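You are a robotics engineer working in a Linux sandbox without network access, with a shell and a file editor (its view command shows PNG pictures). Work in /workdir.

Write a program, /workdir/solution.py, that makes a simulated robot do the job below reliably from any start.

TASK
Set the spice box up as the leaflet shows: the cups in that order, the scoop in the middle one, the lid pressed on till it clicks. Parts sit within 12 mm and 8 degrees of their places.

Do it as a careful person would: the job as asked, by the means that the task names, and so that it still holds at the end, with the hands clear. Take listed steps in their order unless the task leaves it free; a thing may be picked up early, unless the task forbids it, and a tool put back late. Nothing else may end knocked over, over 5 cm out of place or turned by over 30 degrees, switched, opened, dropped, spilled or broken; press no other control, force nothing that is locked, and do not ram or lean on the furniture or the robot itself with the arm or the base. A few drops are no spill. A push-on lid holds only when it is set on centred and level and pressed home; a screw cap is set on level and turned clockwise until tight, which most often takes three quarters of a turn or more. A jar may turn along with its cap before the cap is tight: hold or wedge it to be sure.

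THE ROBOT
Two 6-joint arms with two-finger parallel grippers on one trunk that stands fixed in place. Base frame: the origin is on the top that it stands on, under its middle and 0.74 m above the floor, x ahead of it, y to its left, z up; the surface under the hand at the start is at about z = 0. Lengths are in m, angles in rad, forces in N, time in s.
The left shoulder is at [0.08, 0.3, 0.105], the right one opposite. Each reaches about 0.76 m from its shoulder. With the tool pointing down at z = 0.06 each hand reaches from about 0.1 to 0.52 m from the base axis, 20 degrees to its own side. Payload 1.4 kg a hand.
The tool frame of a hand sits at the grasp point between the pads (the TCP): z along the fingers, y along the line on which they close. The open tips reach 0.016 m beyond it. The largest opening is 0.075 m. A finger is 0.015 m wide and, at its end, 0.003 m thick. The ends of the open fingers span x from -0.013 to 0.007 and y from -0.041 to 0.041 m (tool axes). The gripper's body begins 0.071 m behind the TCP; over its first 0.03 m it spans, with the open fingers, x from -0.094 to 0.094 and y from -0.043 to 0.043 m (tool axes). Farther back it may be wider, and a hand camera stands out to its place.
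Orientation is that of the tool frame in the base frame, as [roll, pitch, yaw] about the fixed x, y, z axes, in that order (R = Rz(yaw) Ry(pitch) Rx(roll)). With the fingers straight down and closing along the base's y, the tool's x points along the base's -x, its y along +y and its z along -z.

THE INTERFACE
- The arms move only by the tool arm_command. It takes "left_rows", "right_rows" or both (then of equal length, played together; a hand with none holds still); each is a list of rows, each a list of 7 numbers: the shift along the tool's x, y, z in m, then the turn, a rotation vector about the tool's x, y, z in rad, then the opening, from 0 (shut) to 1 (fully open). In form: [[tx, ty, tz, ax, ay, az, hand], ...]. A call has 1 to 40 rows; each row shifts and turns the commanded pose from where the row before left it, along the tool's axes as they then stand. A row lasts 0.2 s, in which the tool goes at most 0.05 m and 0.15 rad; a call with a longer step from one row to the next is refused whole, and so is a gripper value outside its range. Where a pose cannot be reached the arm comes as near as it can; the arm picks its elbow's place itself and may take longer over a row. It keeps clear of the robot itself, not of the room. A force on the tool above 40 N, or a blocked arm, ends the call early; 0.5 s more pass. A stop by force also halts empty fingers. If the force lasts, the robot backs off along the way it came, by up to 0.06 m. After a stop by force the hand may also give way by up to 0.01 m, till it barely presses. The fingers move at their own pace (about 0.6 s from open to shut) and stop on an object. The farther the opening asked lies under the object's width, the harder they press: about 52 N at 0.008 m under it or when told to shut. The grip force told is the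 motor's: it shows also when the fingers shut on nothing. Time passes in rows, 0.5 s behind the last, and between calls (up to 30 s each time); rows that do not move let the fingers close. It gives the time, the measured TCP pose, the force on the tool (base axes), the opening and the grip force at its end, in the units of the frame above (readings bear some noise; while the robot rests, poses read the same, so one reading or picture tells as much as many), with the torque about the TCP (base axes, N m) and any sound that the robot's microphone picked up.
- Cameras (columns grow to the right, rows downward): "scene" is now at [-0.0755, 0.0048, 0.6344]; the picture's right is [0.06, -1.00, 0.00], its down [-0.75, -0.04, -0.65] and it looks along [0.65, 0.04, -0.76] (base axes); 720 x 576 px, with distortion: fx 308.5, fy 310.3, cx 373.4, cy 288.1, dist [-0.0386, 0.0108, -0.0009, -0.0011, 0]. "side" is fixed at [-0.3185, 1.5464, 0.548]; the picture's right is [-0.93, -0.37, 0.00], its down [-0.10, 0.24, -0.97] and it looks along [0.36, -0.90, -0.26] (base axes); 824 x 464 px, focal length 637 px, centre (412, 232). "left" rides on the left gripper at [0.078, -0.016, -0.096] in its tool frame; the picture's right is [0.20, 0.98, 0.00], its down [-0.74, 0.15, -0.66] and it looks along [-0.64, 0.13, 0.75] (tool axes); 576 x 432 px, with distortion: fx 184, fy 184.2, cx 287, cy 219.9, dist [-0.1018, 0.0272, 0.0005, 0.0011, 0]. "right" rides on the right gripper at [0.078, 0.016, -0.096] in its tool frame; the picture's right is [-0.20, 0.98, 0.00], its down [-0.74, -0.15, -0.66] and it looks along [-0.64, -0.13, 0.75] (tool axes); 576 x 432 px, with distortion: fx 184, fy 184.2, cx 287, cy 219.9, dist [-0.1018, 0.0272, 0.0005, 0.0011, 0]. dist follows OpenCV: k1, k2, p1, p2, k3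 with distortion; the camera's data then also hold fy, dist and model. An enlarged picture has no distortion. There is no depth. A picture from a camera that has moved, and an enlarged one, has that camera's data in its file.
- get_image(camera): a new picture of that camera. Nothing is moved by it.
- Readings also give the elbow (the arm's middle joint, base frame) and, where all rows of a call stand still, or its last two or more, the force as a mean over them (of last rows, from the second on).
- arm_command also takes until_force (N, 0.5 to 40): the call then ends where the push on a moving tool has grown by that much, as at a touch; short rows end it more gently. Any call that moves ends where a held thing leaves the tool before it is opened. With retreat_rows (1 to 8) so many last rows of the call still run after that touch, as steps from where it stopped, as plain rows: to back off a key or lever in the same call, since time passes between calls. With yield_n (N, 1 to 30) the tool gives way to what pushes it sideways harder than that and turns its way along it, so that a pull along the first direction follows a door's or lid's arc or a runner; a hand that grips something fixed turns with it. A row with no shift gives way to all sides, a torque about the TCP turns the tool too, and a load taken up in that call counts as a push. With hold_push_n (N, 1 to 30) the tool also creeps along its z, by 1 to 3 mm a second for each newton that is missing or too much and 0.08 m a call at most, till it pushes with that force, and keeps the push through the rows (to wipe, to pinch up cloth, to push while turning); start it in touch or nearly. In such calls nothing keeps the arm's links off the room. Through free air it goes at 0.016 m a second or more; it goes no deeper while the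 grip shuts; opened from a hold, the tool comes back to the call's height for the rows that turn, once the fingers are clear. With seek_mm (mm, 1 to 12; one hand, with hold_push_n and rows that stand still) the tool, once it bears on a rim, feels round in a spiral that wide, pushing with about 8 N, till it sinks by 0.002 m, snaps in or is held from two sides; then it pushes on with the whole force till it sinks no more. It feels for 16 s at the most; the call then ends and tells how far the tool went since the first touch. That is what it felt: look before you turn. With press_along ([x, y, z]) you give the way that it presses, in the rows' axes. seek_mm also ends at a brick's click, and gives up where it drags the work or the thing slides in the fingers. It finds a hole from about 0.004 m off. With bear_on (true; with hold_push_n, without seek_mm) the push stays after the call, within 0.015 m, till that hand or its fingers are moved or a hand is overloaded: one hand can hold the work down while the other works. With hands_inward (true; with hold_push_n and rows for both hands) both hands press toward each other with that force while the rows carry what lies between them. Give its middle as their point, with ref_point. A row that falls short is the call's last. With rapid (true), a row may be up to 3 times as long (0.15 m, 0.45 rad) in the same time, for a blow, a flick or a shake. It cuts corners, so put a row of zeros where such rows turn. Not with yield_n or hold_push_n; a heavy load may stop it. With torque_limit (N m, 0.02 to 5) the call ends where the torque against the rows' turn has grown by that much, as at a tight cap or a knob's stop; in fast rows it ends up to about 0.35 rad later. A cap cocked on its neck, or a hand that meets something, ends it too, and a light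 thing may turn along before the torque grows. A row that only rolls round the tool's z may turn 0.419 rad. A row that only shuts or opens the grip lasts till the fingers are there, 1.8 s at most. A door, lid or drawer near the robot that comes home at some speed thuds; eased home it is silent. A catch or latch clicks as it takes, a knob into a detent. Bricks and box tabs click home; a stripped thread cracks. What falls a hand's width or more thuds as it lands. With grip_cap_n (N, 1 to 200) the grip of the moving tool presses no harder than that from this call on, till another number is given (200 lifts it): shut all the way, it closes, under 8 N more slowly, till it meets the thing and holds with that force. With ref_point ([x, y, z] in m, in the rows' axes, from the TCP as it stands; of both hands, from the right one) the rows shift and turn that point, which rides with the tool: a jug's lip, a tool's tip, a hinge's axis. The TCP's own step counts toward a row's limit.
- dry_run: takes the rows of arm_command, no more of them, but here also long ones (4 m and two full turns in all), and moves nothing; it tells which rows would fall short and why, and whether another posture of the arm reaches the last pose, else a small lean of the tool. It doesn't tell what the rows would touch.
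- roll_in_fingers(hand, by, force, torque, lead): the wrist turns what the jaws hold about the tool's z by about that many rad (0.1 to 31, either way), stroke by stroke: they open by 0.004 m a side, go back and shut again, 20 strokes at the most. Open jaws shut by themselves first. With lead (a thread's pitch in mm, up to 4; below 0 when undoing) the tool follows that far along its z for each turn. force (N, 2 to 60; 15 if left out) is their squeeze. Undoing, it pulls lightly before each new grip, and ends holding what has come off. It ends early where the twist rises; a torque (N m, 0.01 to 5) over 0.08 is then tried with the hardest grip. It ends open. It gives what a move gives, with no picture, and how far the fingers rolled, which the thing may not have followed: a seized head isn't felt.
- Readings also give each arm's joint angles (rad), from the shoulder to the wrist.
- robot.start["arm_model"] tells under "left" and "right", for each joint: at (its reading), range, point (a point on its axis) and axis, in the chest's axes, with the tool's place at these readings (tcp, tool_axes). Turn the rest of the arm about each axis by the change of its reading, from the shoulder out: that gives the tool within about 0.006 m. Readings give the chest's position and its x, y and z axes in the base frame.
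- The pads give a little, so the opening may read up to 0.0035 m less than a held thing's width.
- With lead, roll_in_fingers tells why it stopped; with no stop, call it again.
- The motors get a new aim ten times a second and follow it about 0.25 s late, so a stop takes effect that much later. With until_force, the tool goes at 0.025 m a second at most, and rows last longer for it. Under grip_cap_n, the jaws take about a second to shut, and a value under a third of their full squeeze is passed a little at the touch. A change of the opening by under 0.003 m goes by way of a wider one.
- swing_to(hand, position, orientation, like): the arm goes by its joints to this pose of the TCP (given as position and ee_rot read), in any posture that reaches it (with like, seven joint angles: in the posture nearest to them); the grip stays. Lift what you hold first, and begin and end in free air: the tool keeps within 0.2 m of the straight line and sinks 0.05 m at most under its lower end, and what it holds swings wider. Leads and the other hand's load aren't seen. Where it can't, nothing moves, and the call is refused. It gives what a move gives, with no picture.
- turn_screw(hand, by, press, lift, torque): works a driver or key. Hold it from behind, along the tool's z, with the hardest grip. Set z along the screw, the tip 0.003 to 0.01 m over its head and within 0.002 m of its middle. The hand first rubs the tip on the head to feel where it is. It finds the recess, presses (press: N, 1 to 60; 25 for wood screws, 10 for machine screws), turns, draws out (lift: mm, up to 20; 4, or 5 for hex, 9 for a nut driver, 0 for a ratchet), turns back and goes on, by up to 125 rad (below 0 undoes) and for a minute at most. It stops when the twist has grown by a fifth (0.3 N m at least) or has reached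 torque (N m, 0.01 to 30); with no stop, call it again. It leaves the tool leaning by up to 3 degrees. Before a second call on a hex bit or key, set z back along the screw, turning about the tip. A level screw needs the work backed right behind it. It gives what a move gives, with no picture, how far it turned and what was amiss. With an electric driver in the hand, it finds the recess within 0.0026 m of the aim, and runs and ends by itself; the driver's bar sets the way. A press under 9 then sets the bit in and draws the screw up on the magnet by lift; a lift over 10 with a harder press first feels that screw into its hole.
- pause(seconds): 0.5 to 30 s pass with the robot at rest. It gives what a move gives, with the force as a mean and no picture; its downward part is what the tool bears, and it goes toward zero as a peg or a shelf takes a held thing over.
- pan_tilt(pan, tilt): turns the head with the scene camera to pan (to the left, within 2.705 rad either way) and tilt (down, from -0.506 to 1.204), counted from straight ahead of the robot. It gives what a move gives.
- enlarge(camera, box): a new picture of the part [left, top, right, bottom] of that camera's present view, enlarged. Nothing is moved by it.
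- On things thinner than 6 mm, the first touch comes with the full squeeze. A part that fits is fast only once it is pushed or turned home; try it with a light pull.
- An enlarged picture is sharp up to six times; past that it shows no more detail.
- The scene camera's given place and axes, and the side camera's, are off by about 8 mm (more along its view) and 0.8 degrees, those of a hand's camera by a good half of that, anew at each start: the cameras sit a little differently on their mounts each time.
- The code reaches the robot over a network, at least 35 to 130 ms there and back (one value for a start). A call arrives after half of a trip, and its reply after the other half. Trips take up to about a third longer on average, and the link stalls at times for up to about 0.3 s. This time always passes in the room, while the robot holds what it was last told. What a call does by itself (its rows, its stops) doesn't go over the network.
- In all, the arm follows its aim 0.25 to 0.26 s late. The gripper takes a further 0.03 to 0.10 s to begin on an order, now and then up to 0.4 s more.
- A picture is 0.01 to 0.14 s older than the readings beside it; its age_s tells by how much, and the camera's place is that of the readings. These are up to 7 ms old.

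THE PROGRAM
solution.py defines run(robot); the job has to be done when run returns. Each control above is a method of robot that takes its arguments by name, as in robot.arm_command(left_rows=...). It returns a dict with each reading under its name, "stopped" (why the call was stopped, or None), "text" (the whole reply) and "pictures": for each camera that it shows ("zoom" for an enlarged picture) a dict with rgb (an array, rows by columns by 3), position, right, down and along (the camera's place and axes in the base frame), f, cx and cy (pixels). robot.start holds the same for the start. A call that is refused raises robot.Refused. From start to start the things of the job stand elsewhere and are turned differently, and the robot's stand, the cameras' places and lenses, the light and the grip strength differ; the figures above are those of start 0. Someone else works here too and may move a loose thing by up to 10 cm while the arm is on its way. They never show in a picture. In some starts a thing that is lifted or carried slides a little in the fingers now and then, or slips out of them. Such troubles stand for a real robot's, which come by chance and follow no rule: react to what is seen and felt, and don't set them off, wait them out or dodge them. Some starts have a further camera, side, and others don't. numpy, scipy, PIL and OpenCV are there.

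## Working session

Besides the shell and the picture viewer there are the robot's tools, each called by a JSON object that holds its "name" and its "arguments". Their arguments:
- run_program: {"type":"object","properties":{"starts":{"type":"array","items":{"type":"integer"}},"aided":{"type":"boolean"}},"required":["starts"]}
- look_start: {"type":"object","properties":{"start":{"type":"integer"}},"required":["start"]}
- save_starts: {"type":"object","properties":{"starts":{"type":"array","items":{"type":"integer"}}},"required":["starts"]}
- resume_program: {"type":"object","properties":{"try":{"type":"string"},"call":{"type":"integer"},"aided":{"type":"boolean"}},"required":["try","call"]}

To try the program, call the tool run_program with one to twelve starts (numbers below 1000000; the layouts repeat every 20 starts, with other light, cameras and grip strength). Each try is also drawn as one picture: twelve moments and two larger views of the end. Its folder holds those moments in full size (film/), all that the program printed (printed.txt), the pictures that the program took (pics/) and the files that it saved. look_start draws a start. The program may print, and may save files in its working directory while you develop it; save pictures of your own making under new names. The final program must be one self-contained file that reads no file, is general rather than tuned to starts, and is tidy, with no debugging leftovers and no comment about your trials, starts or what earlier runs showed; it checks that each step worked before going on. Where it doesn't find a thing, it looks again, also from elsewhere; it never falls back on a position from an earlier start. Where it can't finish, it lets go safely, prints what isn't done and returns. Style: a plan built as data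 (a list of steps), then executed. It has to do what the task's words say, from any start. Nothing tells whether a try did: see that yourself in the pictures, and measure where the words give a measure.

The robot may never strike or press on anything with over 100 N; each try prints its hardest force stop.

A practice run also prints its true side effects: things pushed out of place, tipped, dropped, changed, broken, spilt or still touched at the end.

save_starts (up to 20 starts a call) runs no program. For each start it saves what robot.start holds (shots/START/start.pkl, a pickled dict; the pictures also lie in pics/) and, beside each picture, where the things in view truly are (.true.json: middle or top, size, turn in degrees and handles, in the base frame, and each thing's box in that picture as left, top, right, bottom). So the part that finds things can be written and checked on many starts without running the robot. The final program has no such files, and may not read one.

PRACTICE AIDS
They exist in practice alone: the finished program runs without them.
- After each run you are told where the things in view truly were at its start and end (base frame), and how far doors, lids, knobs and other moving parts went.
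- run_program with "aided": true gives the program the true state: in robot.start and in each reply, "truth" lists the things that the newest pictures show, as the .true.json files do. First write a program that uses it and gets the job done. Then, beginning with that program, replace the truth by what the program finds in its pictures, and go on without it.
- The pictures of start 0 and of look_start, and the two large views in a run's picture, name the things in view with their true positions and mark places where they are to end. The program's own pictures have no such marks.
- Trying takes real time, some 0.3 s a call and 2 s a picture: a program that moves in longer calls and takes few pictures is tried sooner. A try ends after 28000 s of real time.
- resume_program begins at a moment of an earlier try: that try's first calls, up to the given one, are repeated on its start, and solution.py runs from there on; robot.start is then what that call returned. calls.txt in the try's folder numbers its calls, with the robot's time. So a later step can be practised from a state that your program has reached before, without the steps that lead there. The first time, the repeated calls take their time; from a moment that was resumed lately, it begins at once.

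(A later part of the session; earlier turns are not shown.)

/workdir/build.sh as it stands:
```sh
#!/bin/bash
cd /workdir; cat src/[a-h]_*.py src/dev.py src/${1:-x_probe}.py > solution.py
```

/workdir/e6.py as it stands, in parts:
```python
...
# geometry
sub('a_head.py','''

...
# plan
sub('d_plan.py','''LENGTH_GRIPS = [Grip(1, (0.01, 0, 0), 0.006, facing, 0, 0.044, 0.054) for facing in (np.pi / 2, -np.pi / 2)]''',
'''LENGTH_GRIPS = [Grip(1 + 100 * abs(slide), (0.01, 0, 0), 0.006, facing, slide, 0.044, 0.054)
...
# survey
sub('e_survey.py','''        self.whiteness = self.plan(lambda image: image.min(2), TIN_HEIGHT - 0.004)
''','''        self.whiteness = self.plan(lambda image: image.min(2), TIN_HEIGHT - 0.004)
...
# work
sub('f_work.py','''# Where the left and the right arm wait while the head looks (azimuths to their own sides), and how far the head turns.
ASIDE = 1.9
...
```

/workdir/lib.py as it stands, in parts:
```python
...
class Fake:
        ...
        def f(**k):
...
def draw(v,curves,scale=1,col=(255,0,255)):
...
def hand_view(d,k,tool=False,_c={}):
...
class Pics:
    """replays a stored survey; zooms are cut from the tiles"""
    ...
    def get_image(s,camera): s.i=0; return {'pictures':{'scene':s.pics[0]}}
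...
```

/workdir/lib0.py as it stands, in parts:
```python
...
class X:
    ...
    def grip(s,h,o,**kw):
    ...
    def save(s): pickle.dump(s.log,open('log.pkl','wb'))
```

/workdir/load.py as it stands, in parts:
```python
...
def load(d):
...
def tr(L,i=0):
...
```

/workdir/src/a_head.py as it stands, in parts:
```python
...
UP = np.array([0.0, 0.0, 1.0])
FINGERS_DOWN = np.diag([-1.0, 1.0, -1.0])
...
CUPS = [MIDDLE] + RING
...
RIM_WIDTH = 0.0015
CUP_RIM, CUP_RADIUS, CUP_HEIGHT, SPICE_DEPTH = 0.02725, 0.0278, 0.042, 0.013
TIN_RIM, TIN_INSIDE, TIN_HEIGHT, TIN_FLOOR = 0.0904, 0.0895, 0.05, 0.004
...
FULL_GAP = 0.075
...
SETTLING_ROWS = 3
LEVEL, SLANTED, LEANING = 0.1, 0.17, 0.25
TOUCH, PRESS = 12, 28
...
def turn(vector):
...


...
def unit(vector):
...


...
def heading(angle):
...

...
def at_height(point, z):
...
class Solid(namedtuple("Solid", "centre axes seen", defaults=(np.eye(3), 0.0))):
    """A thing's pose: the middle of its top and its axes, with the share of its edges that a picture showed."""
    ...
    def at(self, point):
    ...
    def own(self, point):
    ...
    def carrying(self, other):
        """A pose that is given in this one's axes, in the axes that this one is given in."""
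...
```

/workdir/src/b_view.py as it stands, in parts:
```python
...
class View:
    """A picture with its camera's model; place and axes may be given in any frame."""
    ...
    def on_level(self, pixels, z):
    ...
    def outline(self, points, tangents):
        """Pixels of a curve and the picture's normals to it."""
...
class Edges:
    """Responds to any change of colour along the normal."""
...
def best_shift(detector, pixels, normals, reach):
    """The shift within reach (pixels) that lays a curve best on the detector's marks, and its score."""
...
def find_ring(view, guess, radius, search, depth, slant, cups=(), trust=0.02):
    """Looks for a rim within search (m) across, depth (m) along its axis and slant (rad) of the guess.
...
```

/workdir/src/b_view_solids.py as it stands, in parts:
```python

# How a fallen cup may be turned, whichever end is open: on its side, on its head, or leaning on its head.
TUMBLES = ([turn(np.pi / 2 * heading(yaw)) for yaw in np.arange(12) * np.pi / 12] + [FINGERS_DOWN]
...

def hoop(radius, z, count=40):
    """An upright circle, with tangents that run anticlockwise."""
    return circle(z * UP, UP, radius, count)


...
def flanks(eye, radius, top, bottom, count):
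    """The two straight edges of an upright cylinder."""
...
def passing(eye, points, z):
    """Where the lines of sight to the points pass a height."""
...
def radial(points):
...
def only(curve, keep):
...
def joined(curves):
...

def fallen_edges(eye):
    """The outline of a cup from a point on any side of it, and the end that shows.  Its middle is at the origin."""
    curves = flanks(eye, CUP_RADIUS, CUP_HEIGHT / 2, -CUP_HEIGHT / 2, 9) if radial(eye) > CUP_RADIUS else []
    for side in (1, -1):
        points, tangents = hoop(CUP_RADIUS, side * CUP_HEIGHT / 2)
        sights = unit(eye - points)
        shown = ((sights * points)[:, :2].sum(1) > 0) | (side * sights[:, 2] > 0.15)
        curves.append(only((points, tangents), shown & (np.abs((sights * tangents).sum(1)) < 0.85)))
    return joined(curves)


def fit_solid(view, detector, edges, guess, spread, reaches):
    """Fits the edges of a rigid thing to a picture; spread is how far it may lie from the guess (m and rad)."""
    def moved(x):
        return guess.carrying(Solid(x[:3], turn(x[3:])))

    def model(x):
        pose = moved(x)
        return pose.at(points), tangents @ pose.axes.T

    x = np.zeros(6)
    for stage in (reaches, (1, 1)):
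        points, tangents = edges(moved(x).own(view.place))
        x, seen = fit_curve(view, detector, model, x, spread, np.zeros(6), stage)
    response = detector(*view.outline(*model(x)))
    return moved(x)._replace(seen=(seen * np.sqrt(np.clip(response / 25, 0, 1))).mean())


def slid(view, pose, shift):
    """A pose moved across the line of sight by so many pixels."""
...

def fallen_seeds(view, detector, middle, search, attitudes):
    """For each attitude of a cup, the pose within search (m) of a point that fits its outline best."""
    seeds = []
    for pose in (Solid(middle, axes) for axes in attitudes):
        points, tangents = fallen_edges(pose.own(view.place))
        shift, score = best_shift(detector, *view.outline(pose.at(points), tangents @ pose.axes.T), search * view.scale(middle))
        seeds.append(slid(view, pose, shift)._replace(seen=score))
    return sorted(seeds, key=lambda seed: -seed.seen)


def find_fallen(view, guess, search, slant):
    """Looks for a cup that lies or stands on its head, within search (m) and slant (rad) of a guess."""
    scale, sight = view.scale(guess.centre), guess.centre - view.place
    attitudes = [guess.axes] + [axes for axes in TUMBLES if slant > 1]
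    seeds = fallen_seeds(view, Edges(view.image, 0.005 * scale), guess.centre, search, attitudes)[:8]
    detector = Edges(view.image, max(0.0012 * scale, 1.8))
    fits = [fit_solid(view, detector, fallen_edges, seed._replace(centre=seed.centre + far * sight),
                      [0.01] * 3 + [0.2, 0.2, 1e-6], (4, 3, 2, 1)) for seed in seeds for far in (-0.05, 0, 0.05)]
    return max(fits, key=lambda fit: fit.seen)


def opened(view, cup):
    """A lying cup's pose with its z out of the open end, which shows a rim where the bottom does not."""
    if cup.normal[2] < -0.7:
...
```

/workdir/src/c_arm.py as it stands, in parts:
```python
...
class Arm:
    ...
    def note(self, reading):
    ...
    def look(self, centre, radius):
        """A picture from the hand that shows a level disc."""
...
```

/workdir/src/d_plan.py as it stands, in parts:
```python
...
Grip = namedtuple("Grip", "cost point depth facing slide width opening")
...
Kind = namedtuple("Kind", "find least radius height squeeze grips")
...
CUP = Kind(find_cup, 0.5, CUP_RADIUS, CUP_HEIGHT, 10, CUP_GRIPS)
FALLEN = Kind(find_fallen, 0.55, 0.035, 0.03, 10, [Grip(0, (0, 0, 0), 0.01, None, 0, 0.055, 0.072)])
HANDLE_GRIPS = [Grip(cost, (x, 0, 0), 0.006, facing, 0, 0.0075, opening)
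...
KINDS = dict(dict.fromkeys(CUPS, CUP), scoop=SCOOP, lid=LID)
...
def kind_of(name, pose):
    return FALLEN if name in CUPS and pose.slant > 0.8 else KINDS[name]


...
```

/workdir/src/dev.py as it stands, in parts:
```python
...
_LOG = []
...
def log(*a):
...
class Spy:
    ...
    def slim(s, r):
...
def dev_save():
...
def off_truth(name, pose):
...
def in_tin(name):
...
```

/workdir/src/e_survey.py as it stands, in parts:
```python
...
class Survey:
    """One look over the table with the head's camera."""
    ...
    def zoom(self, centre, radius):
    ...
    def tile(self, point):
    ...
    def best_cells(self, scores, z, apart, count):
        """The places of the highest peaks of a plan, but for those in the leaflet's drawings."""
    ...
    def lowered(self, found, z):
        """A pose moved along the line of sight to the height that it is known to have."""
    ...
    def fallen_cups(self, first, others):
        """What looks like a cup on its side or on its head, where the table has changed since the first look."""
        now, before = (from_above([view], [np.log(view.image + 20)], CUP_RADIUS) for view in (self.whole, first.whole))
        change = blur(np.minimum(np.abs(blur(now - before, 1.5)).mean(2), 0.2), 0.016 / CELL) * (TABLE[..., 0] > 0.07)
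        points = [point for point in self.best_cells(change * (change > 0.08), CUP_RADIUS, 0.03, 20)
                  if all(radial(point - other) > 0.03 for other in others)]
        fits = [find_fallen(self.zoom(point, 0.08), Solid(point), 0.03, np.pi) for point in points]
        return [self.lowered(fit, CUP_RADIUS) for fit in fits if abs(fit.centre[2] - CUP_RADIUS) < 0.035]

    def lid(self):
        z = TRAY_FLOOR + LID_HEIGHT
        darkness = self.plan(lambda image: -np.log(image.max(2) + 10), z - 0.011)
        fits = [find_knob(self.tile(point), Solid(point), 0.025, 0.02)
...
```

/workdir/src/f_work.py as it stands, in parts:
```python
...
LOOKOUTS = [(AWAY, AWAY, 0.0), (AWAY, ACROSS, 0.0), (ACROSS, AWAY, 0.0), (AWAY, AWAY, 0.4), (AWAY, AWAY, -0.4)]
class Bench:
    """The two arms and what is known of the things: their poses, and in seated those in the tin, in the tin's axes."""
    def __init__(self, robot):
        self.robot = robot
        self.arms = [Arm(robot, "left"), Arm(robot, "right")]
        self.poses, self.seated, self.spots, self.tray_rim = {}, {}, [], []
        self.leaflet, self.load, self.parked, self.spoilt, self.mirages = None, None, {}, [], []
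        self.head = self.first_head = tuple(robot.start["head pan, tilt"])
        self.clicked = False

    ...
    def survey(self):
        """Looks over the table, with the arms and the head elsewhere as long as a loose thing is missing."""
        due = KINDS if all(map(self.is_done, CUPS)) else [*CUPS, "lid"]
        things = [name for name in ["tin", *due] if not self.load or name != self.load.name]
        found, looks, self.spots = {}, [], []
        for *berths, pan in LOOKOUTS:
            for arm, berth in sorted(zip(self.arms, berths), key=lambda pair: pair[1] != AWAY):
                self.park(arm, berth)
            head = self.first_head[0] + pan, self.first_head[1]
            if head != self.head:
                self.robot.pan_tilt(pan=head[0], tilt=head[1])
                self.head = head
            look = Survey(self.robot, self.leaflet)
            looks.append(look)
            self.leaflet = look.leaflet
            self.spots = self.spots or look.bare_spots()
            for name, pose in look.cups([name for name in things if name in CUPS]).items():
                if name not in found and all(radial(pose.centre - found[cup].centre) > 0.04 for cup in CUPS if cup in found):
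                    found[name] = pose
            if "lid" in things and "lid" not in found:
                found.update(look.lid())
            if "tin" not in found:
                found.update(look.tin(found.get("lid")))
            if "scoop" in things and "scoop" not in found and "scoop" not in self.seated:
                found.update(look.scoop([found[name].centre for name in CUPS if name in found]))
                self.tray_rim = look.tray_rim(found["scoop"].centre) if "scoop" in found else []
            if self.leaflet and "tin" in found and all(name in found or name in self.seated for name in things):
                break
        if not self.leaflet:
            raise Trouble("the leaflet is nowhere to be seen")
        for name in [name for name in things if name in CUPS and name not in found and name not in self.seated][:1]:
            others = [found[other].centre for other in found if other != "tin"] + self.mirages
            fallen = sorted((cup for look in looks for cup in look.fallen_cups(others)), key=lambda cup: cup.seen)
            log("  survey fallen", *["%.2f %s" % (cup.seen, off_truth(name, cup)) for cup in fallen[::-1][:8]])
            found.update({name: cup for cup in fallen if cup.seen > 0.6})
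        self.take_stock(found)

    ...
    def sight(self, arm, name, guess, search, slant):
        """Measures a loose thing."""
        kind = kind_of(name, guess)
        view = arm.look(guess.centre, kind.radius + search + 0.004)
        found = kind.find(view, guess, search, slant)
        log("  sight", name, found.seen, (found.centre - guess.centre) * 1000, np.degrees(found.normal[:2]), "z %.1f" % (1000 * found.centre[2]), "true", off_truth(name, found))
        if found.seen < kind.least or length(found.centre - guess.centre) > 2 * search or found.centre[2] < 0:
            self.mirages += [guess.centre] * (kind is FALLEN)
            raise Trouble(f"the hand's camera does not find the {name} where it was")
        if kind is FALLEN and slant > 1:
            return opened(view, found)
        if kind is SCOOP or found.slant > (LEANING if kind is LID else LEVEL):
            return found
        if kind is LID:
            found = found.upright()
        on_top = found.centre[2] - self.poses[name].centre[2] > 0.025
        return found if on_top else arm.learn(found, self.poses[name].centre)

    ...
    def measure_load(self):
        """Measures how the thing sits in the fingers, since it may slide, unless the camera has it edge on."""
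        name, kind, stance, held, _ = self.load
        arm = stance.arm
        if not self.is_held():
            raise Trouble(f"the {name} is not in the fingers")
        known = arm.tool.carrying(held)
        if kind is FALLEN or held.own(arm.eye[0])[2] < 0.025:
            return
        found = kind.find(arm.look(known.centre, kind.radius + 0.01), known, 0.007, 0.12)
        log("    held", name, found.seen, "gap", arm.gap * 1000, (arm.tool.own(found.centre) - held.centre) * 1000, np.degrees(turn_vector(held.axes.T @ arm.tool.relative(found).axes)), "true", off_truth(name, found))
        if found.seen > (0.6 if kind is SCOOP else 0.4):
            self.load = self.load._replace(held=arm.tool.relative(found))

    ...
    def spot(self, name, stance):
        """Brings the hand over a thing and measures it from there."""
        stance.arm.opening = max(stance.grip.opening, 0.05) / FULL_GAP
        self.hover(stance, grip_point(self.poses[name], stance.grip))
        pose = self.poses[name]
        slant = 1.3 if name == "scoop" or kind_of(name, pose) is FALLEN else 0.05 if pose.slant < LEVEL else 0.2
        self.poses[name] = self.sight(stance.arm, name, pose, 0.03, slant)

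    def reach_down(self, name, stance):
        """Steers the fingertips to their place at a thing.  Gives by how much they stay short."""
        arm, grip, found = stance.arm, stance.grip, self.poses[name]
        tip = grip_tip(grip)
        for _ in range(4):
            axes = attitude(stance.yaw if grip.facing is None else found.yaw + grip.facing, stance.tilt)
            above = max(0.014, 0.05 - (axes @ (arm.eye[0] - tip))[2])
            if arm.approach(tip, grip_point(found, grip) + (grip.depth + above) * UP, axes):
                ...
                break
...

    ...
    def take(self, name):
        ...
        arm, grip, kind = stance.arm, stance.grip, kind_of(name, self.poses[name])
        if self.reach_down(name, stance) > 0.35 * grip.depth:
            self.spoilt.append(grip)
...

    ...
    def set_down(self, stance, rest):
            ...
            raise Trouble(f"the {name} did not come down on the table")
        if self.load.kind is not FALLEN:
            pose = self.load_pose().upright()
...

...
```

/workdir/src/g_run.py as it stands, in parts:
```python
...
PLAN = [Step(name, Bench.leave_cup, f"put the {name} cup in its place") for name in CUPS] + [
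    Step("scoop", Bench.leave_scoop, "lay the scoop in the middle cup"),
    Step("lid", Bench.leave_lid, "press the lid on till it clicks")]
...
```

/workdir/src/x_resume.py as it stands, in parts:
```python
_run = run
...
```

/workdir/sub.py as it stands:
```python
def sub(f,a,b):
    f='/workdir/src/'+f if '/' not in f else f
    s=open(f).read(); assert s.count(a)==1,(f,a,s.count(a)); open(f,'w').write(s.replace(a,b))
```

View /tmp/a.png

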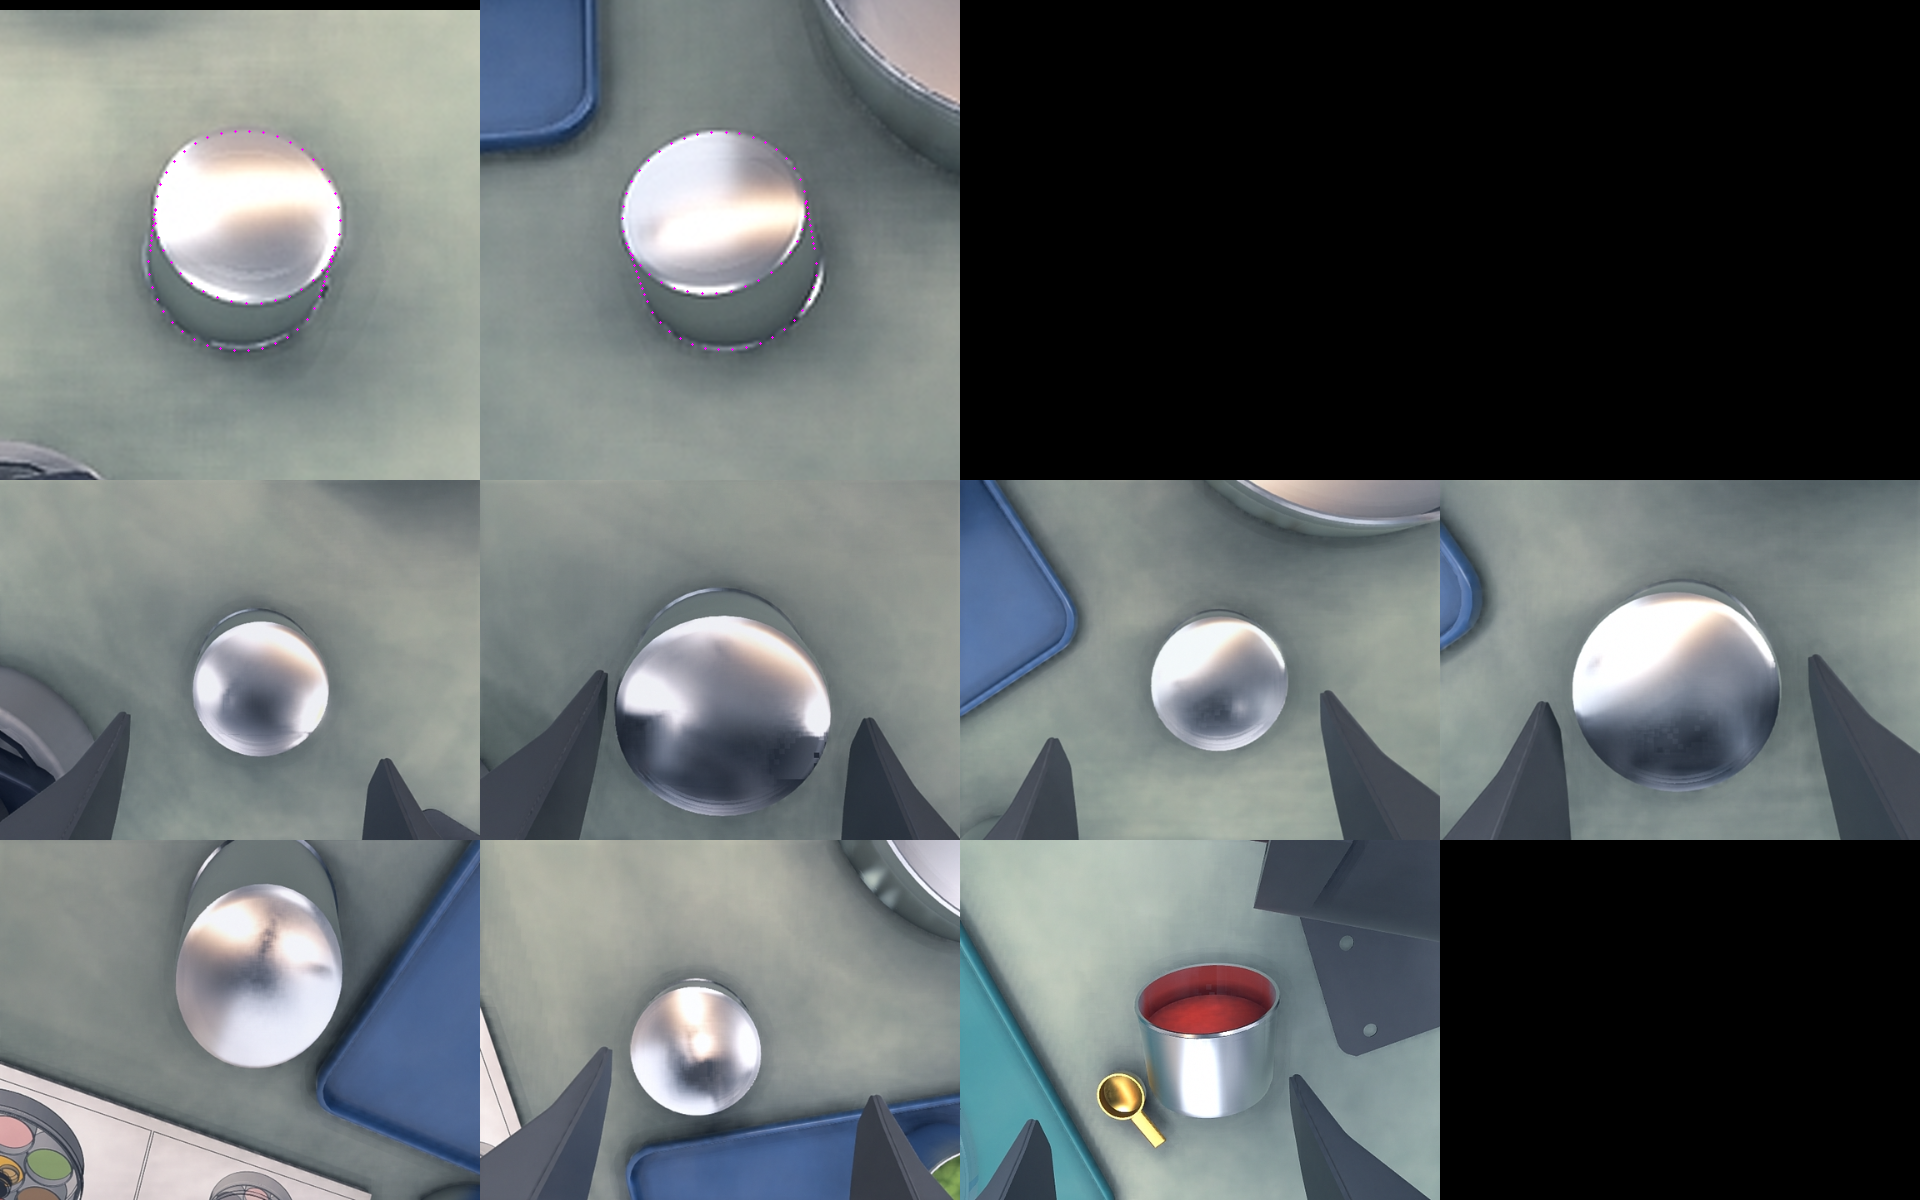

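```bash
cd /workdir && python - <<'EOF'
from sub import sub
s=open('src/b_view_solids.py').read()
a=s.index('# How a fallen cup may be turned'); b=s.index('def hoop(')
s=s[:a]+'''# How a fallen cup may be turned: nearly on its side, on its side, or on its head.
TUMBLES = [turn(slant * heading(yaw)) for slant, count in ((1.2, 16), (np.pi / 2, 24), (2.9, 6), (np.pi, 1))
           for yaw in np.arange(count) * 2 * np.pi / count]


'''+s[b:]
a=s.index('def fallen_edges(eye):'); b=s.index('def fit_solid(')
s=s[:a]+'''def fallen_edges(eye):
    """The edges of a cup that show from a point on any side of it.  Its middle is at the origin, its open end up."""
    top = CUP_HEIGHT / 2
    curves = flanks(eye, CUP_WALL, top, -top, 9) if radial(eye) > CUP_WALL else []
    for radius, z in ((CUP_RADIUS, top), (CUP_FOOT, 0.001 - top)):
        points, tangents = hoop(radius, z)
        sights = unit(eye - points)
        shown = ((sights * points)[:, :2].sum(1) > 0) | (np.sign(z) * sights[:, 2] > 0.15)
        curves.append(only((points, tangents), shown & (np.abs((sights * tangents).sum(1)) < 0.85)))
    if unit(eye - top * UP)[2] > 0.15:
        spice = hoop(CUP_FOOT, top - SPICE_DEPTH)
        curves.append(only(spice, radial(passing(eye, spice[0], top)) < CUP_FOOT - 0.002))
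    return joined(curves)


'''+s[b:]
a=s.index('def fallen_seeds('); 
s=s[:a]+'''def find_fallen(view, guess, search, slant):
    """Looks for a cup that lies or stands on its head, within search (m) and slant (rad) of a guess."""
    scale, sight = view.scale(guess.centre), guess.centre - view.place
    rough, detector, seeds = Edges(view.image, 0.004 * scale), Edges(view.image, max(0.001 * scale, 1.8)), []
    for pose in [guess] + [guess._replace(axes=axes) for axes in TUMBLES if slant > 1]:
        points, tangents = fallen_edges(pose.own(view.place))
        shift, score = best_shift(rough, *view.outline(pose.at(points), tangents @ pose.axes.T), search * scale)
        seeds.append(slid(view, pose, shift)._replace(seen=score))
    fits = [fit_solid(view, detector, fallen_edges, seed._replace(centre=seed.centre + far * sight),
                      [0.01] * 3 + [0.2, 0.2, 1e-6], (4, 3, 2, 1))
            for seed in sorted(seeds, key=lambda seed: -seed.seen)[:12] for far in (-0.05, 0, 0.05)]
    return max(fits, key=lambda fit: (fit.seen - 0.4) * len(fallen_edges(fit.own(view.place))[0]))
'''
open('src/b_view_solids.py','w').write(s)
sub('a_head.py','CUP_RIM, CUP_RADIUS, CUP_HEIGHT, SPICE_DEPTH = 0.02725, 0.0278, 0.042, 0.013','CUP_RIM, CUP_RADIUS, CUP_WALL, CUP_FOOT, CUP_HEIGHT, SPICE_DEPTH = 0.02725, 0.0278, 0.0268, 0.0262, 0.042, 0.013')
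EOF
cat > t48.py <<'EOF'
from lib import *
import time
ims=[]
for d,k,name,off in [('030_start1',k,'red chilli cup',[-.014,.018,0]) for k in (373,375,469,473,554,685)]+[('030_start9',444,'red chilli cup',[.006,-.012,0])]:
    d='runs/'+d; L,p=load(d); v=hand_view(d,k); T=tr(L,k)[name]; c=np.array(T['centre'])
    t=time.time(); f=find_fallen(v,Solid(at_height(c+off,CUP_RADIUS)+[.008,-.005,0]),.03,np.pi)
    print(k,'%.2f'%f.seen,np.round((f.centre-c)*1000),'t%.0f/%d'%(np.degrees(f.slant),T['tilt']),'%.1fs'%(time.time()-t))
    ims.append(cv2.resize(draw(v,[f.at(fallen_edges(f.own(v.place))[0])],1),(480,360),interpolation=cv2.INTER_AREA))
ims.append(0*ims[0])
Image.fromarray(np.vstack([np.hstack(ims[:4]),np.hstack(ims[4:])])).save('/tmp/b.png')
EOF
python t48.py; python t46.py
```

```text
373 0.88 [-13.  20.   7.] t179/180 0.7s
375 0.54 [-20.  18.   2.] t172/180 0.7s
469 0.98 [-9. 13.  7.] t177/180 0.7s
473 0.92 [-13.  14.   4.] t179/180 0.7s
554 0.74 [-11.  19.  -1.] t179/180 0.8s
685 1.00 [-13.  17.  -0.] t178/180 0.7s
444 0.67 [  4. -14.  -3.] t68/68 0.7s
030_start14 | 89 | 5s | 0.89 [ -7 -13] t89 | 0.50 [-114  727] t76 | 0.46 [158 447] t102 | 0.45 [270 291] t53
030_start1 | 180 | 5s | 0.89 [170  44] t176 | 0.84 [-16  22] t178 | 0.84 [-16  22] t178 | 0.47 [320 226] t98 | 0.40 [ 37 809] t94 | 0.38 [144 377] t74
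030_start1 | 180 | 4s | 0.88 [  80 -102] t175 | 0.86 [-16  19] t176 | 0.50 [236  79] t77 | 0.48 [ -31 -735] t66 | 0.46 [ -80 -697] t71 | 0.39 [-51 662] t93
030_start1 | 180 | 4s | 0.88 [-175  -92] t177 | 0.83 [-24  20] t177 | 0.58 [-21  86] t92 | 0.49 [-292 -724] t80 | 0.38 [-312  670] t87 | 0.38 [-314  664] t91
030_start9 | 68 | 2s | 0.83 [  9 -18] t66 | 0.42 [304 340] t88 | 0.38 [309 547] t48
024_start13 | 166 | 4s | 0.89 [10 -4] t163 | 0.54 [-223 -803] t66 | 0.51 [-303 -695] t85 | 0.32 [-108  209] t68
029_start28 | 16 | 5s | 1.00 [ 2 13] t163 | 0.47 [-12 -14] t64 | 0.44 [243  -9] t145 | 0.34 [-145    8] t91 | 0.33 [165 216] t69 | 0.30 [126 151] t72
```

View /tmp/b.png

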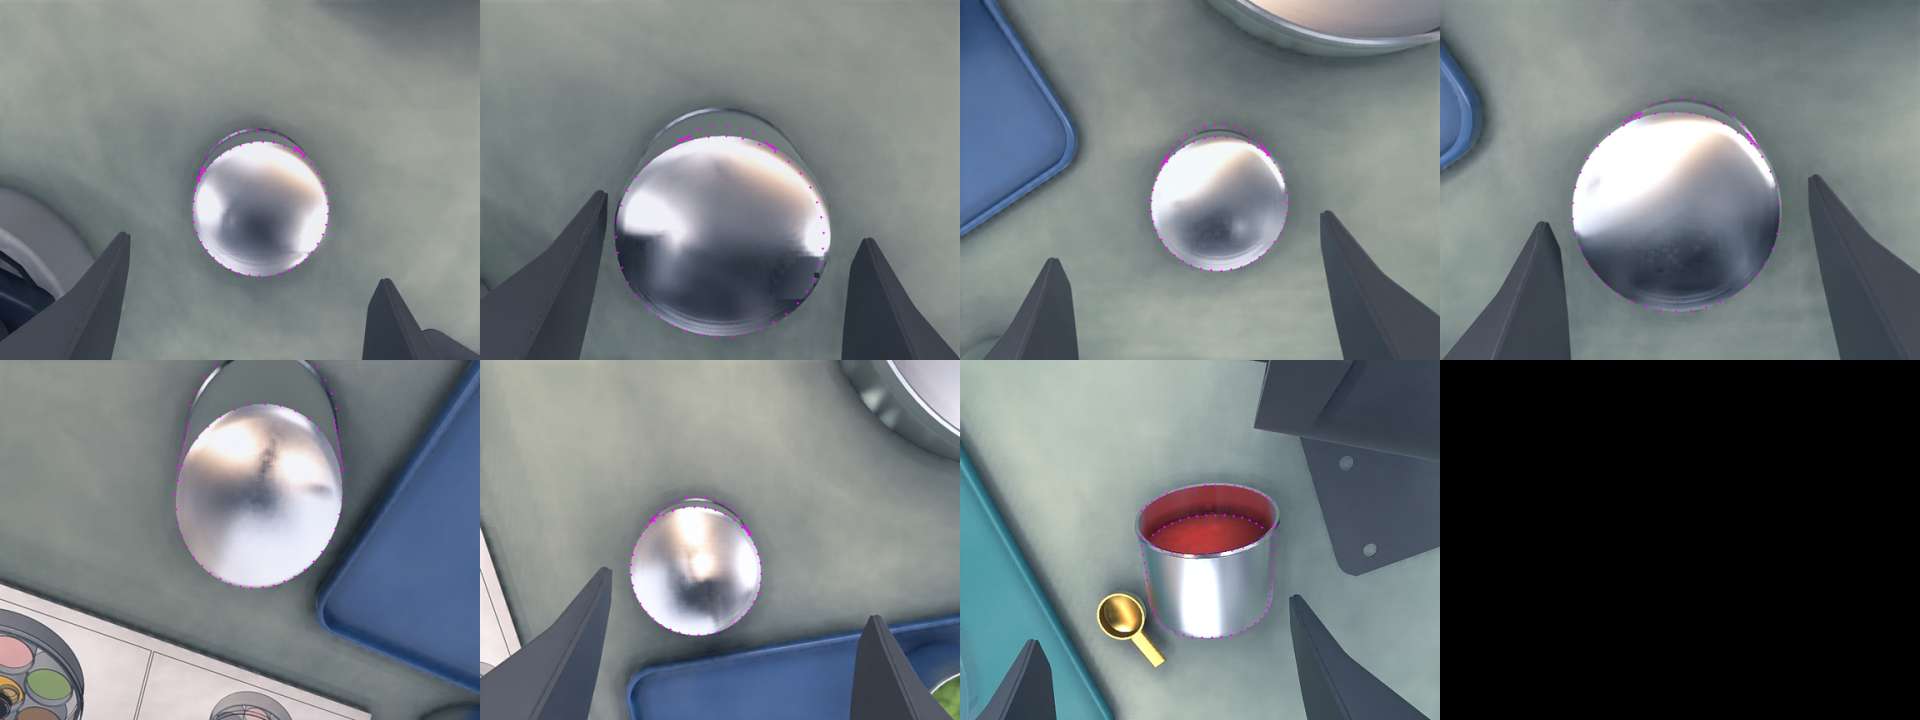

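```bash
cd /workdir && python - <<'EOF'
from sub import sub
sub('a_head.py','0.0268, 0.0262,','0.0268, 0.0264,')
sub('b_view_solids.py','''# How a fallen cup may be turned: nearly on its side, on its side, or on its head.
TUMBLES = [turn(slant * heading(yaw)) for slant, count in ((1.2, 16), (np.pi / 2, 24), (2.9, 6), (np.pi, 1))
           for yaw in np.arange(count) * 2 * np.pi / count]''','''# How a cup may come to rest: on its foot, on its side or on its head, each also propped up by something.
TUMBLES = [turn(slant * heading(yaw)) for slant, count in ((0, 1), (0.25, 6), (1.2, 16), (np.pi / 2, 24), (2.9, 6), (np.pi, 1))
           for yaw in np.arange(count) * 2 * np.pi / count]''')
sub('b_view_solids.py','''    return max(fits, key=lambda fit: (fit.seen - 0.4) * len(fallen_edges(fit.own(view.place))[0]))
''','''    best = max(fits, key=lambda fit: (fit.seen - 0.4) * len(fallen_edges(fit.own(view.place))[0]) + fit.normal @ guess.normal)
    return best if best.slant > TOPPLED else best._replace(seen=0.0)
''')
sub('a_head.py','LEVEL, SLANTED, LEANING = 0.1, 0.17, 0.25','LEVEL, SLANTED, LEANING, TOPPLED = 0.1, 0.17, 0.25, 0.8')
sub('d_plan.py','''FALLEN = Kind(find_fallen, 0.55, 0.035, 0.03, 10, [Grip(0, (0, 0, 0), 0.01, None, 0, 0.055, 0.072)])''',
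'''FALLEN = LYING, UPENDED = [Kind(find_fallen, 0.45, 0.035, 0.03, 10, [Grip(0, (0, 0, 0), depth, None, 0, 0.055, 0.072)])
                           for depth in (0.009, -0.007)]''')
sub('d_plan.py','''    return FALLEN if name in CUPS and pose.slant > 0.8 else KINDS[name]''','''    if name in CUPS and pose.slant > TOPPLED:
        return LYING if pose.slant < np.pi - TOPPLED else UPENDED
    return KINDS[name]''')
sub('e_survey.py','''        points = [point for point in self.best_cells(change * (change > 0.08), CUP_RADIUS, 0.03, 20)
                  if all(radial(point - other) > 0.03 for other in others)]
        fits = [find_fallen(self.zoom(point, 0.08), Solid(point), 0.03, np.pi) for point in points]
        return [self.lowered(fit, CUP_RADIUS) for fit in fits if abs(fit.centre[2] - CUP_RADIUS) < 0.035]
''','''        fits = [find_fallen(self.zoom(point, 0.08), Solid(point), 0.03, np.pi)
                for point in self.best_cells(change * (change > 0.08), CUP_RADIUS, 0.03, 20)]
        log("  survey fallen", *["%.2f %s t%.0f" % (f.seen, np.round(f.centre, 3), np.degrees(f.slant)) for f in sorted(fits, key=lambda fit: -fit.seen)[:4]])
        fits = [self.lowered(fit, CUP_RADIUS) for fit in fits if fit.seen > 0.62 and abs(fit.centre[2] - CUP_RADIUS) < 0.04]
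        return [fit for fit in sorted(fits, key=lambda fit: -fit.seen) if all(radial(fit.centre - other) > 0.04 for other in others)]
''')
sub('f_work.py','''        self.leaflet, self.load, self.parked, self.spoilt, self.mirages = None, None, {}, [], []''','''        self.first_look, self.leaflet, self.load, self.parked, self.spoilt = None, None, None, {}, []''')
sub('f_work.py','''        found, looks, self.spots = {}, [], []
        for *berths, pan in LOOKOUTS:''','''        found, self.spots = {}, []
        for index, (*berths, pan) in enumerate(LOOKOUTS):''')
sub('f_work.py','''            looks.append(look)
            self.leaflet = look.leaflet
''','''            self.first_look, self.leaflet = self.first_look or look, look.leaflet
''')
sub('f_work.py','''            if "lid" in things and "lid" not in found:
''','''            lost = [name for name in things if name in CUPS and name not in found and name not in self.seated]
            if lost and index == 0:
                found.update(zip(lost[:1], look.fallen_cups(self.first_look, [cup.centre for cup in found.values()])))
            if "lid" in things and "lid" not in found:
''')
sub('f_work.py','''        for name in [name for name in things if name in CUPS and name not in found and name not in self.seated][:1]:
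            others = [found[other].centre for other in found if other != "tin"] + self.mirages
            fallen = sorted((cup for look in looks for cup in look.fallen_cups(others)), key=lambda cup: cup.seen)
            log("  survey fallen", *["%.2f %s" % (cup.seen, off_truth(name, cup)) for cup in fallen[::-1][:8]])
            found.update({name: cup for cup in fallen if cup.seen > 0.6})
''','')
sub('f_work.py','''            self.mirages += [guess.centre] * (kind is FALLEN)
''','')
sub('f_work.py','''        if kind is FALLEN and slant > 1:
            return opened(view, found)
''','')
sub('f_work.py','if kind is FALLEN or held.own','if kind in FALLEN or held.own')
sub('f_work.py','kind_of(name, pose) is FALLEN else','kind_of(name, pose) in FALLEN else')
sub('f_work.py','if self.load.kind is not FALLEN:','if self.load.kind not in FALLEN:')
sub('f_work.py','''            above = max(0.014, 0.05 -''','''            above = max(0.04 if kind_of(name, found) in FALLEN else 0.014, 0.05 -''')
sub('f_work.py','> 0.35 * grip.depth:','> 0.35 * abs(grip.depth):')
EOF
grep -n "FALLEN" src/[a-h]*.py; cat src/x_resume.py; python t46.py; python t48.py
```

```text
src/d_plan.py:17:FALLEN = LYING, UPENDED = [Kind(find_fallen, 0.45, 0.035, 0.03, 10, [Grip(0, (0, 0, 0), depth, None, 0, 0.055, 0.072)])
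src/f_work.py:204:        if kind in FALLEN or held.own(arm.eye[0])[2] < 0.025:
src/f_work.py:316:        slant = 1.3 if name == "scoop" or kind_of(name, pose) in FALLEN else 0.05 if pose.slant < LEVEL else 0.2
src/f_work.py:325:            above = max(0.04 if kind_of(name, found) in FALLEN else 0.014, 0.05 - (axes @ (arm.eye[0] - tip))[2])
src/f_work.py:420:        if self.load.kind not in FALLEN:
_run = run
_init = Bench.__init__
def _resumed(self, robot):
    _init(self, robot)
    now = robot.pause(seconds=0.5)
    self.head = tuple(now["head pan, tilt"])
    for arm in self.arms:
        arm.note(now); arm.aim = arm.read_pose; arm.opening = min(1.0, arm.gap / FULL_GAP)
Bench.__init__ = _resumed
def run(robot):
    robot = Spy(robot)
    first = _pickle.load(open("/workdir/shots/%s/start.pkl" % open("/workdir/resume_start.txt").read().strip(), "rb"))
    robot.start = first
    _LOG[0] = ("start", {}, robot.slim(first))
    try:
        _run(robot)
        robot.get_image(camera="scene")
        log("END", *["%s %s" % (n[:4], in_tin(n)) for n in KINDS])
    finally:
        dev_save()
  survey fallen 0.86 [ 0.242 -0.112 -0.004] t89 0.57 [ 0.272  0.118 -0.025] t154 0.50 [0.12  0.639 0.023] t76 0.43 [0.373 0.341 0.051] t103
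030_start14 | 89 | 5s | 0.86 [ -7 -13] t89
  survey fallen 0.85 [ 0.098 -0.066  0.003] t177 0.84 [ 0.098 -0.066  0.003] t178 0.47 [0.402 0.134 0.055] t98 0.40 [0.147 0.741 0.005] t90
030_start1 | 180 | 6s | 0.85 [-16  22] t177 | 0.84 [-16  21] t178
  survey fallen 0.85 [0.184 0.082 0.013] t177 0.48 [ 0.164 -0.679  0.023] t66 0.43 [0.427 0.145 0.03 ] t63 0.40 [ 0.136  0.711 -0.02 ] t59
030_start1 | 180 | 5s | 0.85 [-16  19] t177
  survey fallen 0.91 [ 0.281 -0.041  0.018] t177 0.82 [0.437 0.073 0.016] t178 0.58 [0.429 0.137 0.028] t92 0.51 [ 0.162 -0.681  0.02 ] t80
030_start1 | 180 | 4s | 0.82 [-23  20] t178
  survey fallen 0.81 [ 0.149 -0.248  0.046] t65 0.42 [0.457 0.104 0.02 ] t88 0.32 [ 0.095  0.617 -0.009] t160 0.28 [0.449 0.309 0.036] t59
030_start9 | 68 | 3s | 0.81 [  9 -18] t65
  survey fallen 0.89 [0.452 0.016 0.021] t163 0.54 [ 0.219 -0.798  0.017] t66 0.51 [ 0.125 -0.67   0.032] t99 0.36 [ 0.105 -0.706  0.053] t76
024_start13 | 166 | 5s | 0.89 [10 -4] t163
  survey fallen 1.00 [0.214 0.019 0.037] t163 0.85 [ 0.308 -0.308  0.035] t177 0.48 [ 0.209 -0.008  0.018] t64 0.43 [ 0.48  -0.002  0.005] t145
029_start28 | 16 | 8s | 1.00 [ 3 13] t163
373 0.88 [-13.  20.   6.] t179/180 0.7s
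375 0.66 [-17.  19.   5.] t179/180 0.7s
469 1.00 [-10.  13.   5.] t178/180 0.6s
473 0.83 [-13.  14.   3.] t179/180 0.6s
554 0.72 [-11.  19.  -2.] t178/180 0.7s
685 1.00 [-13.  17.  -2.] t178/180 0.6s
444 0.68 [  4. -14.  -4.] t68/68 0.6s
```

```bash
cd /workdir && cat > t49.py <<'EOF'
from lib import *
import lib,re,sys
for d in ['runs/030_start14','runs/030_start12','runs/029_start22','runs/029_start26']:
    L,p=load(d); out=[]
    seen=set()
    for line in open(d+'/log.txt'):
        m=re.match(r'\[(\d+) \d+s\]   sight (turmeric|chilli|coconut|mustard|pink salt|cardamom|cumin) ',line)
        if not m or m[2] in seen or ' t' in line.split('true')[1]: continue
        seen.add(m[2]); k=int(m[1]); v=hand_view(d,k)
        c=v.on_level(v.size/2,0.044)
        f=find_fallen(v,Solid(at_height(c,CUP_RADIUS),FINGERS_DOWN),.03,np.pi)
        out.append('%s %.2f t%.0f'%(m[2][:4],f.seen,np.degrees(f.slant)))
    print(d,*out,sep=' | ')
EOF
python t49.py
python - <<'EOF'
import sys; sys.path.insert(0,'/workdir')
from sub import sub
sub('b_view_solids.py','''        curves.append(only(spice, radial(passing(eye, spice[0], top)) < CUP_FOOT - 0.002))''','''        curves += [hoop(CUP_RIM - RIM_WIDTH / 2, top), only(spice, radial(passing(eye, spice[0], top)) < CUP_FOOT - 0.002)]''')
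EOF
python t49.py; python t48.py; python t46.py
```

```text
runs/030_start14 | turm 0.45 t103 | chil 0.45 t80 | coco 0.51 t85
runs/030_start12 | turm 0.65 t179 | chil 0.70 t178 | coco 0.00 t25
runs/029_start22 | turm 0.36 t89 | chil 0.00 t2 | coco 0.56 t177 | must 0.37 t162 | pink 0.00 t2 | card 0.65 t179 | cumi 0.68 t178
runs/029_start26 | turm 0.37 t79 | chil 0.72 t180 | coco 0.30 t53 | must 0.43 t75 | pink 0.54 t179 | card 0.41 t82 | cumi 0.67 t180
runs/030_start14 | turm 0.45 t103 | chil 0.45 t80 | coco 0.00 t1
runs/030_start12 | turm 0.00 t1 | chil 0.61 t178 | coco 0.00 t1
runs/029_start22 | turm 0.36 t89 | chil 0.36 t106 | coco 0.00 t2 | must 0.37 t162 | pink 0.00 t0 | card 0.65 t179 | cumi 0.00 t1
runs/029_start26 | turm 0.00 t1 | chil 0.00 t1 | coco 0.30 t53 | must 0.43 t75 | pink 0.00 t2 | card 0.00 t3 | cumi 0.67 t180
373 0.88 [-13.  20.   6.] t179/180 0.8s
375 0.66 [-17.  19.   5.] t179/180 0.8s
469 1.00 [-10.  13.   5.] t178/180 0.8s
473 0.92 [-13.  14.   3.] t179/180 0.8s
554 0.72 [-11.  19.  -2.] t178/180 0.9s
685 1.00 [-13.  17.  -2.] t178/180 0.8s
444 0.60 [  4. -14.   0.] t68/68 0.8s
  survey fallen 0.77 [ 0.225 -0.107  0.035] t93 0.52 [0.224 0.107 0.053] t99 0.50 [0.12  0.639 0.023] t76 0.44 [ 0.184 -0.21   0.006] t91
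030_start14 | 89 | 5s | 0.77 [ -4 -16] t93
  survey fallen 0.40 [0.147 0.741 0.005] t90 0.40 [0.151 0.745 0.01 ] t94 0.40 [0.247 0.289 0.024] t93 0.00 [0.421 0.14  0.067] t17
030_start1 | 180 | 4sTraceback (most recent call last):
  File "/workdir/t46.py", line 16, in <module>
    near=min(F,key=lambda f:radial(f.centre-c))
ValueError: min() iterable argument is empty
```

```bash
cd /workdir && python - <<'EOF'
from sub import sub
sub('b_view_solids.py','''        curves += [hoop(CUP_RIM - RIM_WIDTH / 2, top), only(spice, radial(passing(eye, spice[0], top)) < CUP_FOOT - 0.002)]''','''        curves.append(only(spice, radial(passing(eye, spice[0], top)) < CUP_FOOT - 0.002))''')
EOF
cat > t50.py <<'EOF'
from lib import *
def end(view,cup):
    near=cup if cup.own(view.place)[2]>0 else cup.carrying(Solid(np.zeros(3),FINGERS_DOWN))
    return find_ring(view, near.carrying(Solid(CUP_HEIGHT / 2 * UP)), CUP_RIM, 0.003, 0.006, 0.06, trust=0.01).seen, unit(near.own(view.place)-.021*UP)[2]
for d,k,name,off in [('030_start1',k,'red chilli cup',[-.014,.018,0]) for k in (373,375,469,473,554,685)]+[('030_start9',444,'red chilli cup',[.006,-.012,0])]:
    d='runs/'+d; L,p=load(d); v=hand_view(d,k); T=tr(L,k)[name]; c=np.array(T['centre'])
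    f=find_fallen(v,Solid(at_height(c+off,CUP_RADIUS)+[.008,-.005,0]),.03,np.pi)
    print(k,T['tilt'],np.round(end(v,f),2))
cases=[('030_start14',200,'coconut cup'),('030_start1',118,'red chilli cup'),('030_start1',387,'red chilli cup'),('030_start1',483,'red chilli cup'),('030_start9',204,'red chilli cup'),('024_start13',74,'red chilli cup'),('029_start28',273,'cardamom cup')]
def sv(p,k):
    S=Survey(Pics([p[k+i] for i in range(7)]),None); S.zoom=lambda c,r: S.tile(c); return S
for d,k,name in cases:
    L,p=load('runs/'+d)
    b=[i for i,e in enumerate(L) if e[0]=='get_image' and e[1].get('camera')=='scene' and i>=k][0]
    B=sv(p,b); T=tr(L,b); c=np.array(T[name]['centre']); v=B.tile(c)
    f=find_fallen(v,Solid(c),.035,np.pi); print(d,T[name]['tilt'],'%.2f t%.0f'%(f.seen,np.degrees(f.slant)),np.round(end(v,f),2))
EOF
python t50.py
```

```text
373 180 [0.85 0.97]
375 180 [0.58 0.93]
469 180 [0.84 0.98]
473 180 [0.55 0.96]
554 180 [0.64 0.89]
685 180 [0.89 0.98]
444 68 [0.9  0.46]
030_start14 89 0.84 t88 [0.2  0.18]
030_start1 180 0.00 t7 [0.45 0.9 ]
030_start1 180 0.86 t176 [0.25 0.91]
030_start1 180 0.82 t177 [0.33 0.73]
030_start9 68 0.81 t65 [0.69 0.13]
024_start13 166 0.89 t163 [0.14 0.89]
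029_start28 16 1.00 t166 [1.   0.97]
```

```bash
cd /workdir && python - <<'EOF'
from sub import sub
sub('b_view_solids.py','''# How a cup may come to rest: on its foot, on its side or on its head, each also propped up by something.
TUMBLES = [turn(slant * heading(yaw)) for slant, count in ((0, 1), (0.25, 6), (1.2, 16), (np.pi / 2, 24), (2.9, 6), (np.pi, 1))''','''# How a fallen cup may come to rest: on its side or on its head, each also propped up by something.
TUMBLES = [turn(slant * heading(yaw)) for slant, count in ((1.2, 16), (np.pi / 2, 24), (2.9, 6), (np.pi, 1))''')
open('src/x_resume.py','w').write('''_run = run
_init = Bench.__init__
_SPEC = open("/workdir/resume_start.txt").read().split()
def _resumed(self, robot):
    _init(self, robot)
    now = robot.pause(seconds=0.5)
    self.head = tuple(now["head pan, tilt"])
    for arm in self.arms:
        arm.note(now); arm.aim = arm.read_pose; arm.opening = min(1.0, arm.gap / FULL_GAP)
    import sys; sys.path.insert(0, "/workdir")
    from load import load
    L, p = load("/workdir/runs/" + _SPEC[0])
    k = [i for i, e in enumerate(L) if e[0] == "get_image" and e[1].get("camera") == "scene"][0]
    self.first_look = Survey.__new__(Survey); self.first_look.whole = View(p[k])
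Bench.__init__ = _resumed
def run(robot):
    global PLAN
    if len(_SPEC) > 1: PLAN = PLAN[:int(_SPEC[1])]
    robot = Spy(robot)
    import sys; sys.path.insert(0, "/workdir")
    from load import load
    first = load("/workdir/runs/" + _SPEC[0])[0][0][2]
    robot.start = first
    _LOG[0] = ("start", {}, robot.slim(first))
    try:
        _run(robot)
        robot.get_image(camera="scene")
        log("END", *["%s %s" % (n[:4], in_tin(n)) for n in KINDS])
    finally:
        dev_save()
''')
EOF
echo "030_start14 3" > resume_start.txt; ./build.sh x_resume; python t46.py | grep -v survey
```

```text
030_start14 | 89 | 6s | 0.86 [ -7 -13] t89
030_start1 | 180 | 6s | 0.85 [-16  22] t177 | 0.84 [-16  21] t178
030_start1 | 180 | 6s | 0.85 [-16  19] t177
030_start1 | 180 | 4s | 0.82 [-23  20] t178
030_start9 | 68 | 3s | 0.81 [  9 -18] t65
024_start13 | 166 | 6s | 0.89 [10 -4] t163
029_start28 | 16 | 6s | 1.00 [ 3 13] t163
```

{"name": "resume_program", "arguments": {"try": "030_start14", "call": 198, "aided": true}}

```text
start 14: the program ran to its end; ended at 669 s after 173 calls; force stops 0; side effects: none; picture: runs/031_start14/film.png
truly, at the start (base frame, m): round spice tin middle [0.421, -0.048, 0.025], turned 176.0 degrees; turmeric cup middle [0.369, 0.323, 0.025], turned -90.0 degrees; red chilli cup middle [0.594, 0.25, 0.021], turned 30.0 degrees; coconut cup middle [0.283, 0.149, 0.025], turned -123.0 degrees; mustard seed cup middle [0.22, -0.011, 0.021], turned -38.0 degrees; pink salt cup middle [0.426, 0.191, 0.025], turned -48.0 degrees; cardamom cup middle [0.178, 0.205, 0.021], turned 166.0 degrees; cumin cup middle [0.413, 0.423, 0.021], turned -156.0 degrees; spice scoop middle [0.17, -0.196, 0.006], turned -63.0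 degrees; spice tin lid middle [0.374, -0.296, 0.023], turned -92.0 degrees; blue tray middle [0.369, 0.235, 0.006], turned -90.0 degrees; teal tray middle [0.369, -0.329, 0.006], turned -92.0 degrees; leaflet middle [0.641, -0.033, 0.133], turned -91.0 degrees; tea masala tin middle [0.429, 0.342, -0.281], turned -96.0 degrees; sev box middle [0.326, 0.342, -0.293], turned -87.0 degrees; pickle jar middle [0.429, 0.438, -0.28], turned -82.0 degrees
truly, at the end (base frame, m): round spice tin middle [0.421, -0.048, 0.025], turned 176.0 degrees; turmeric cup middle [0.421, -0.047, 0.025], turned -172.0 degrees; red chilli cup middle [0.479, -0.047, 0.025], turned 11.0 degrees; coconut cup middle [0.452, -0.098, 0.025], turned -17.0 degrees; mustard seed cup middle [0.221, -0.01, 0.021], turned -36.0 degrees; pink salt cup middle [0.426, 0.191, 0.025], turned -48.0 degrees; cardamom cup middle [0.178, 0.205, 0.021], turned 166.0 degrees; cumin cup middle [0.413, 0.423, 0.021], turned -156.0 degrees; spice scoop middle [0.168, -0.208, 0.006], turned -56.0 degrees; spice tin lid middle [0.374, -0.296, 0.023], turned -92.0 degrees
Trouble at 'put the coconut cup in its place': the hand's camera does not find the coconut where it was.
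Trouble at 'put the coconut cup in its place': the hand's camera does not find the coconut where it was.
The spice box is set up.
```

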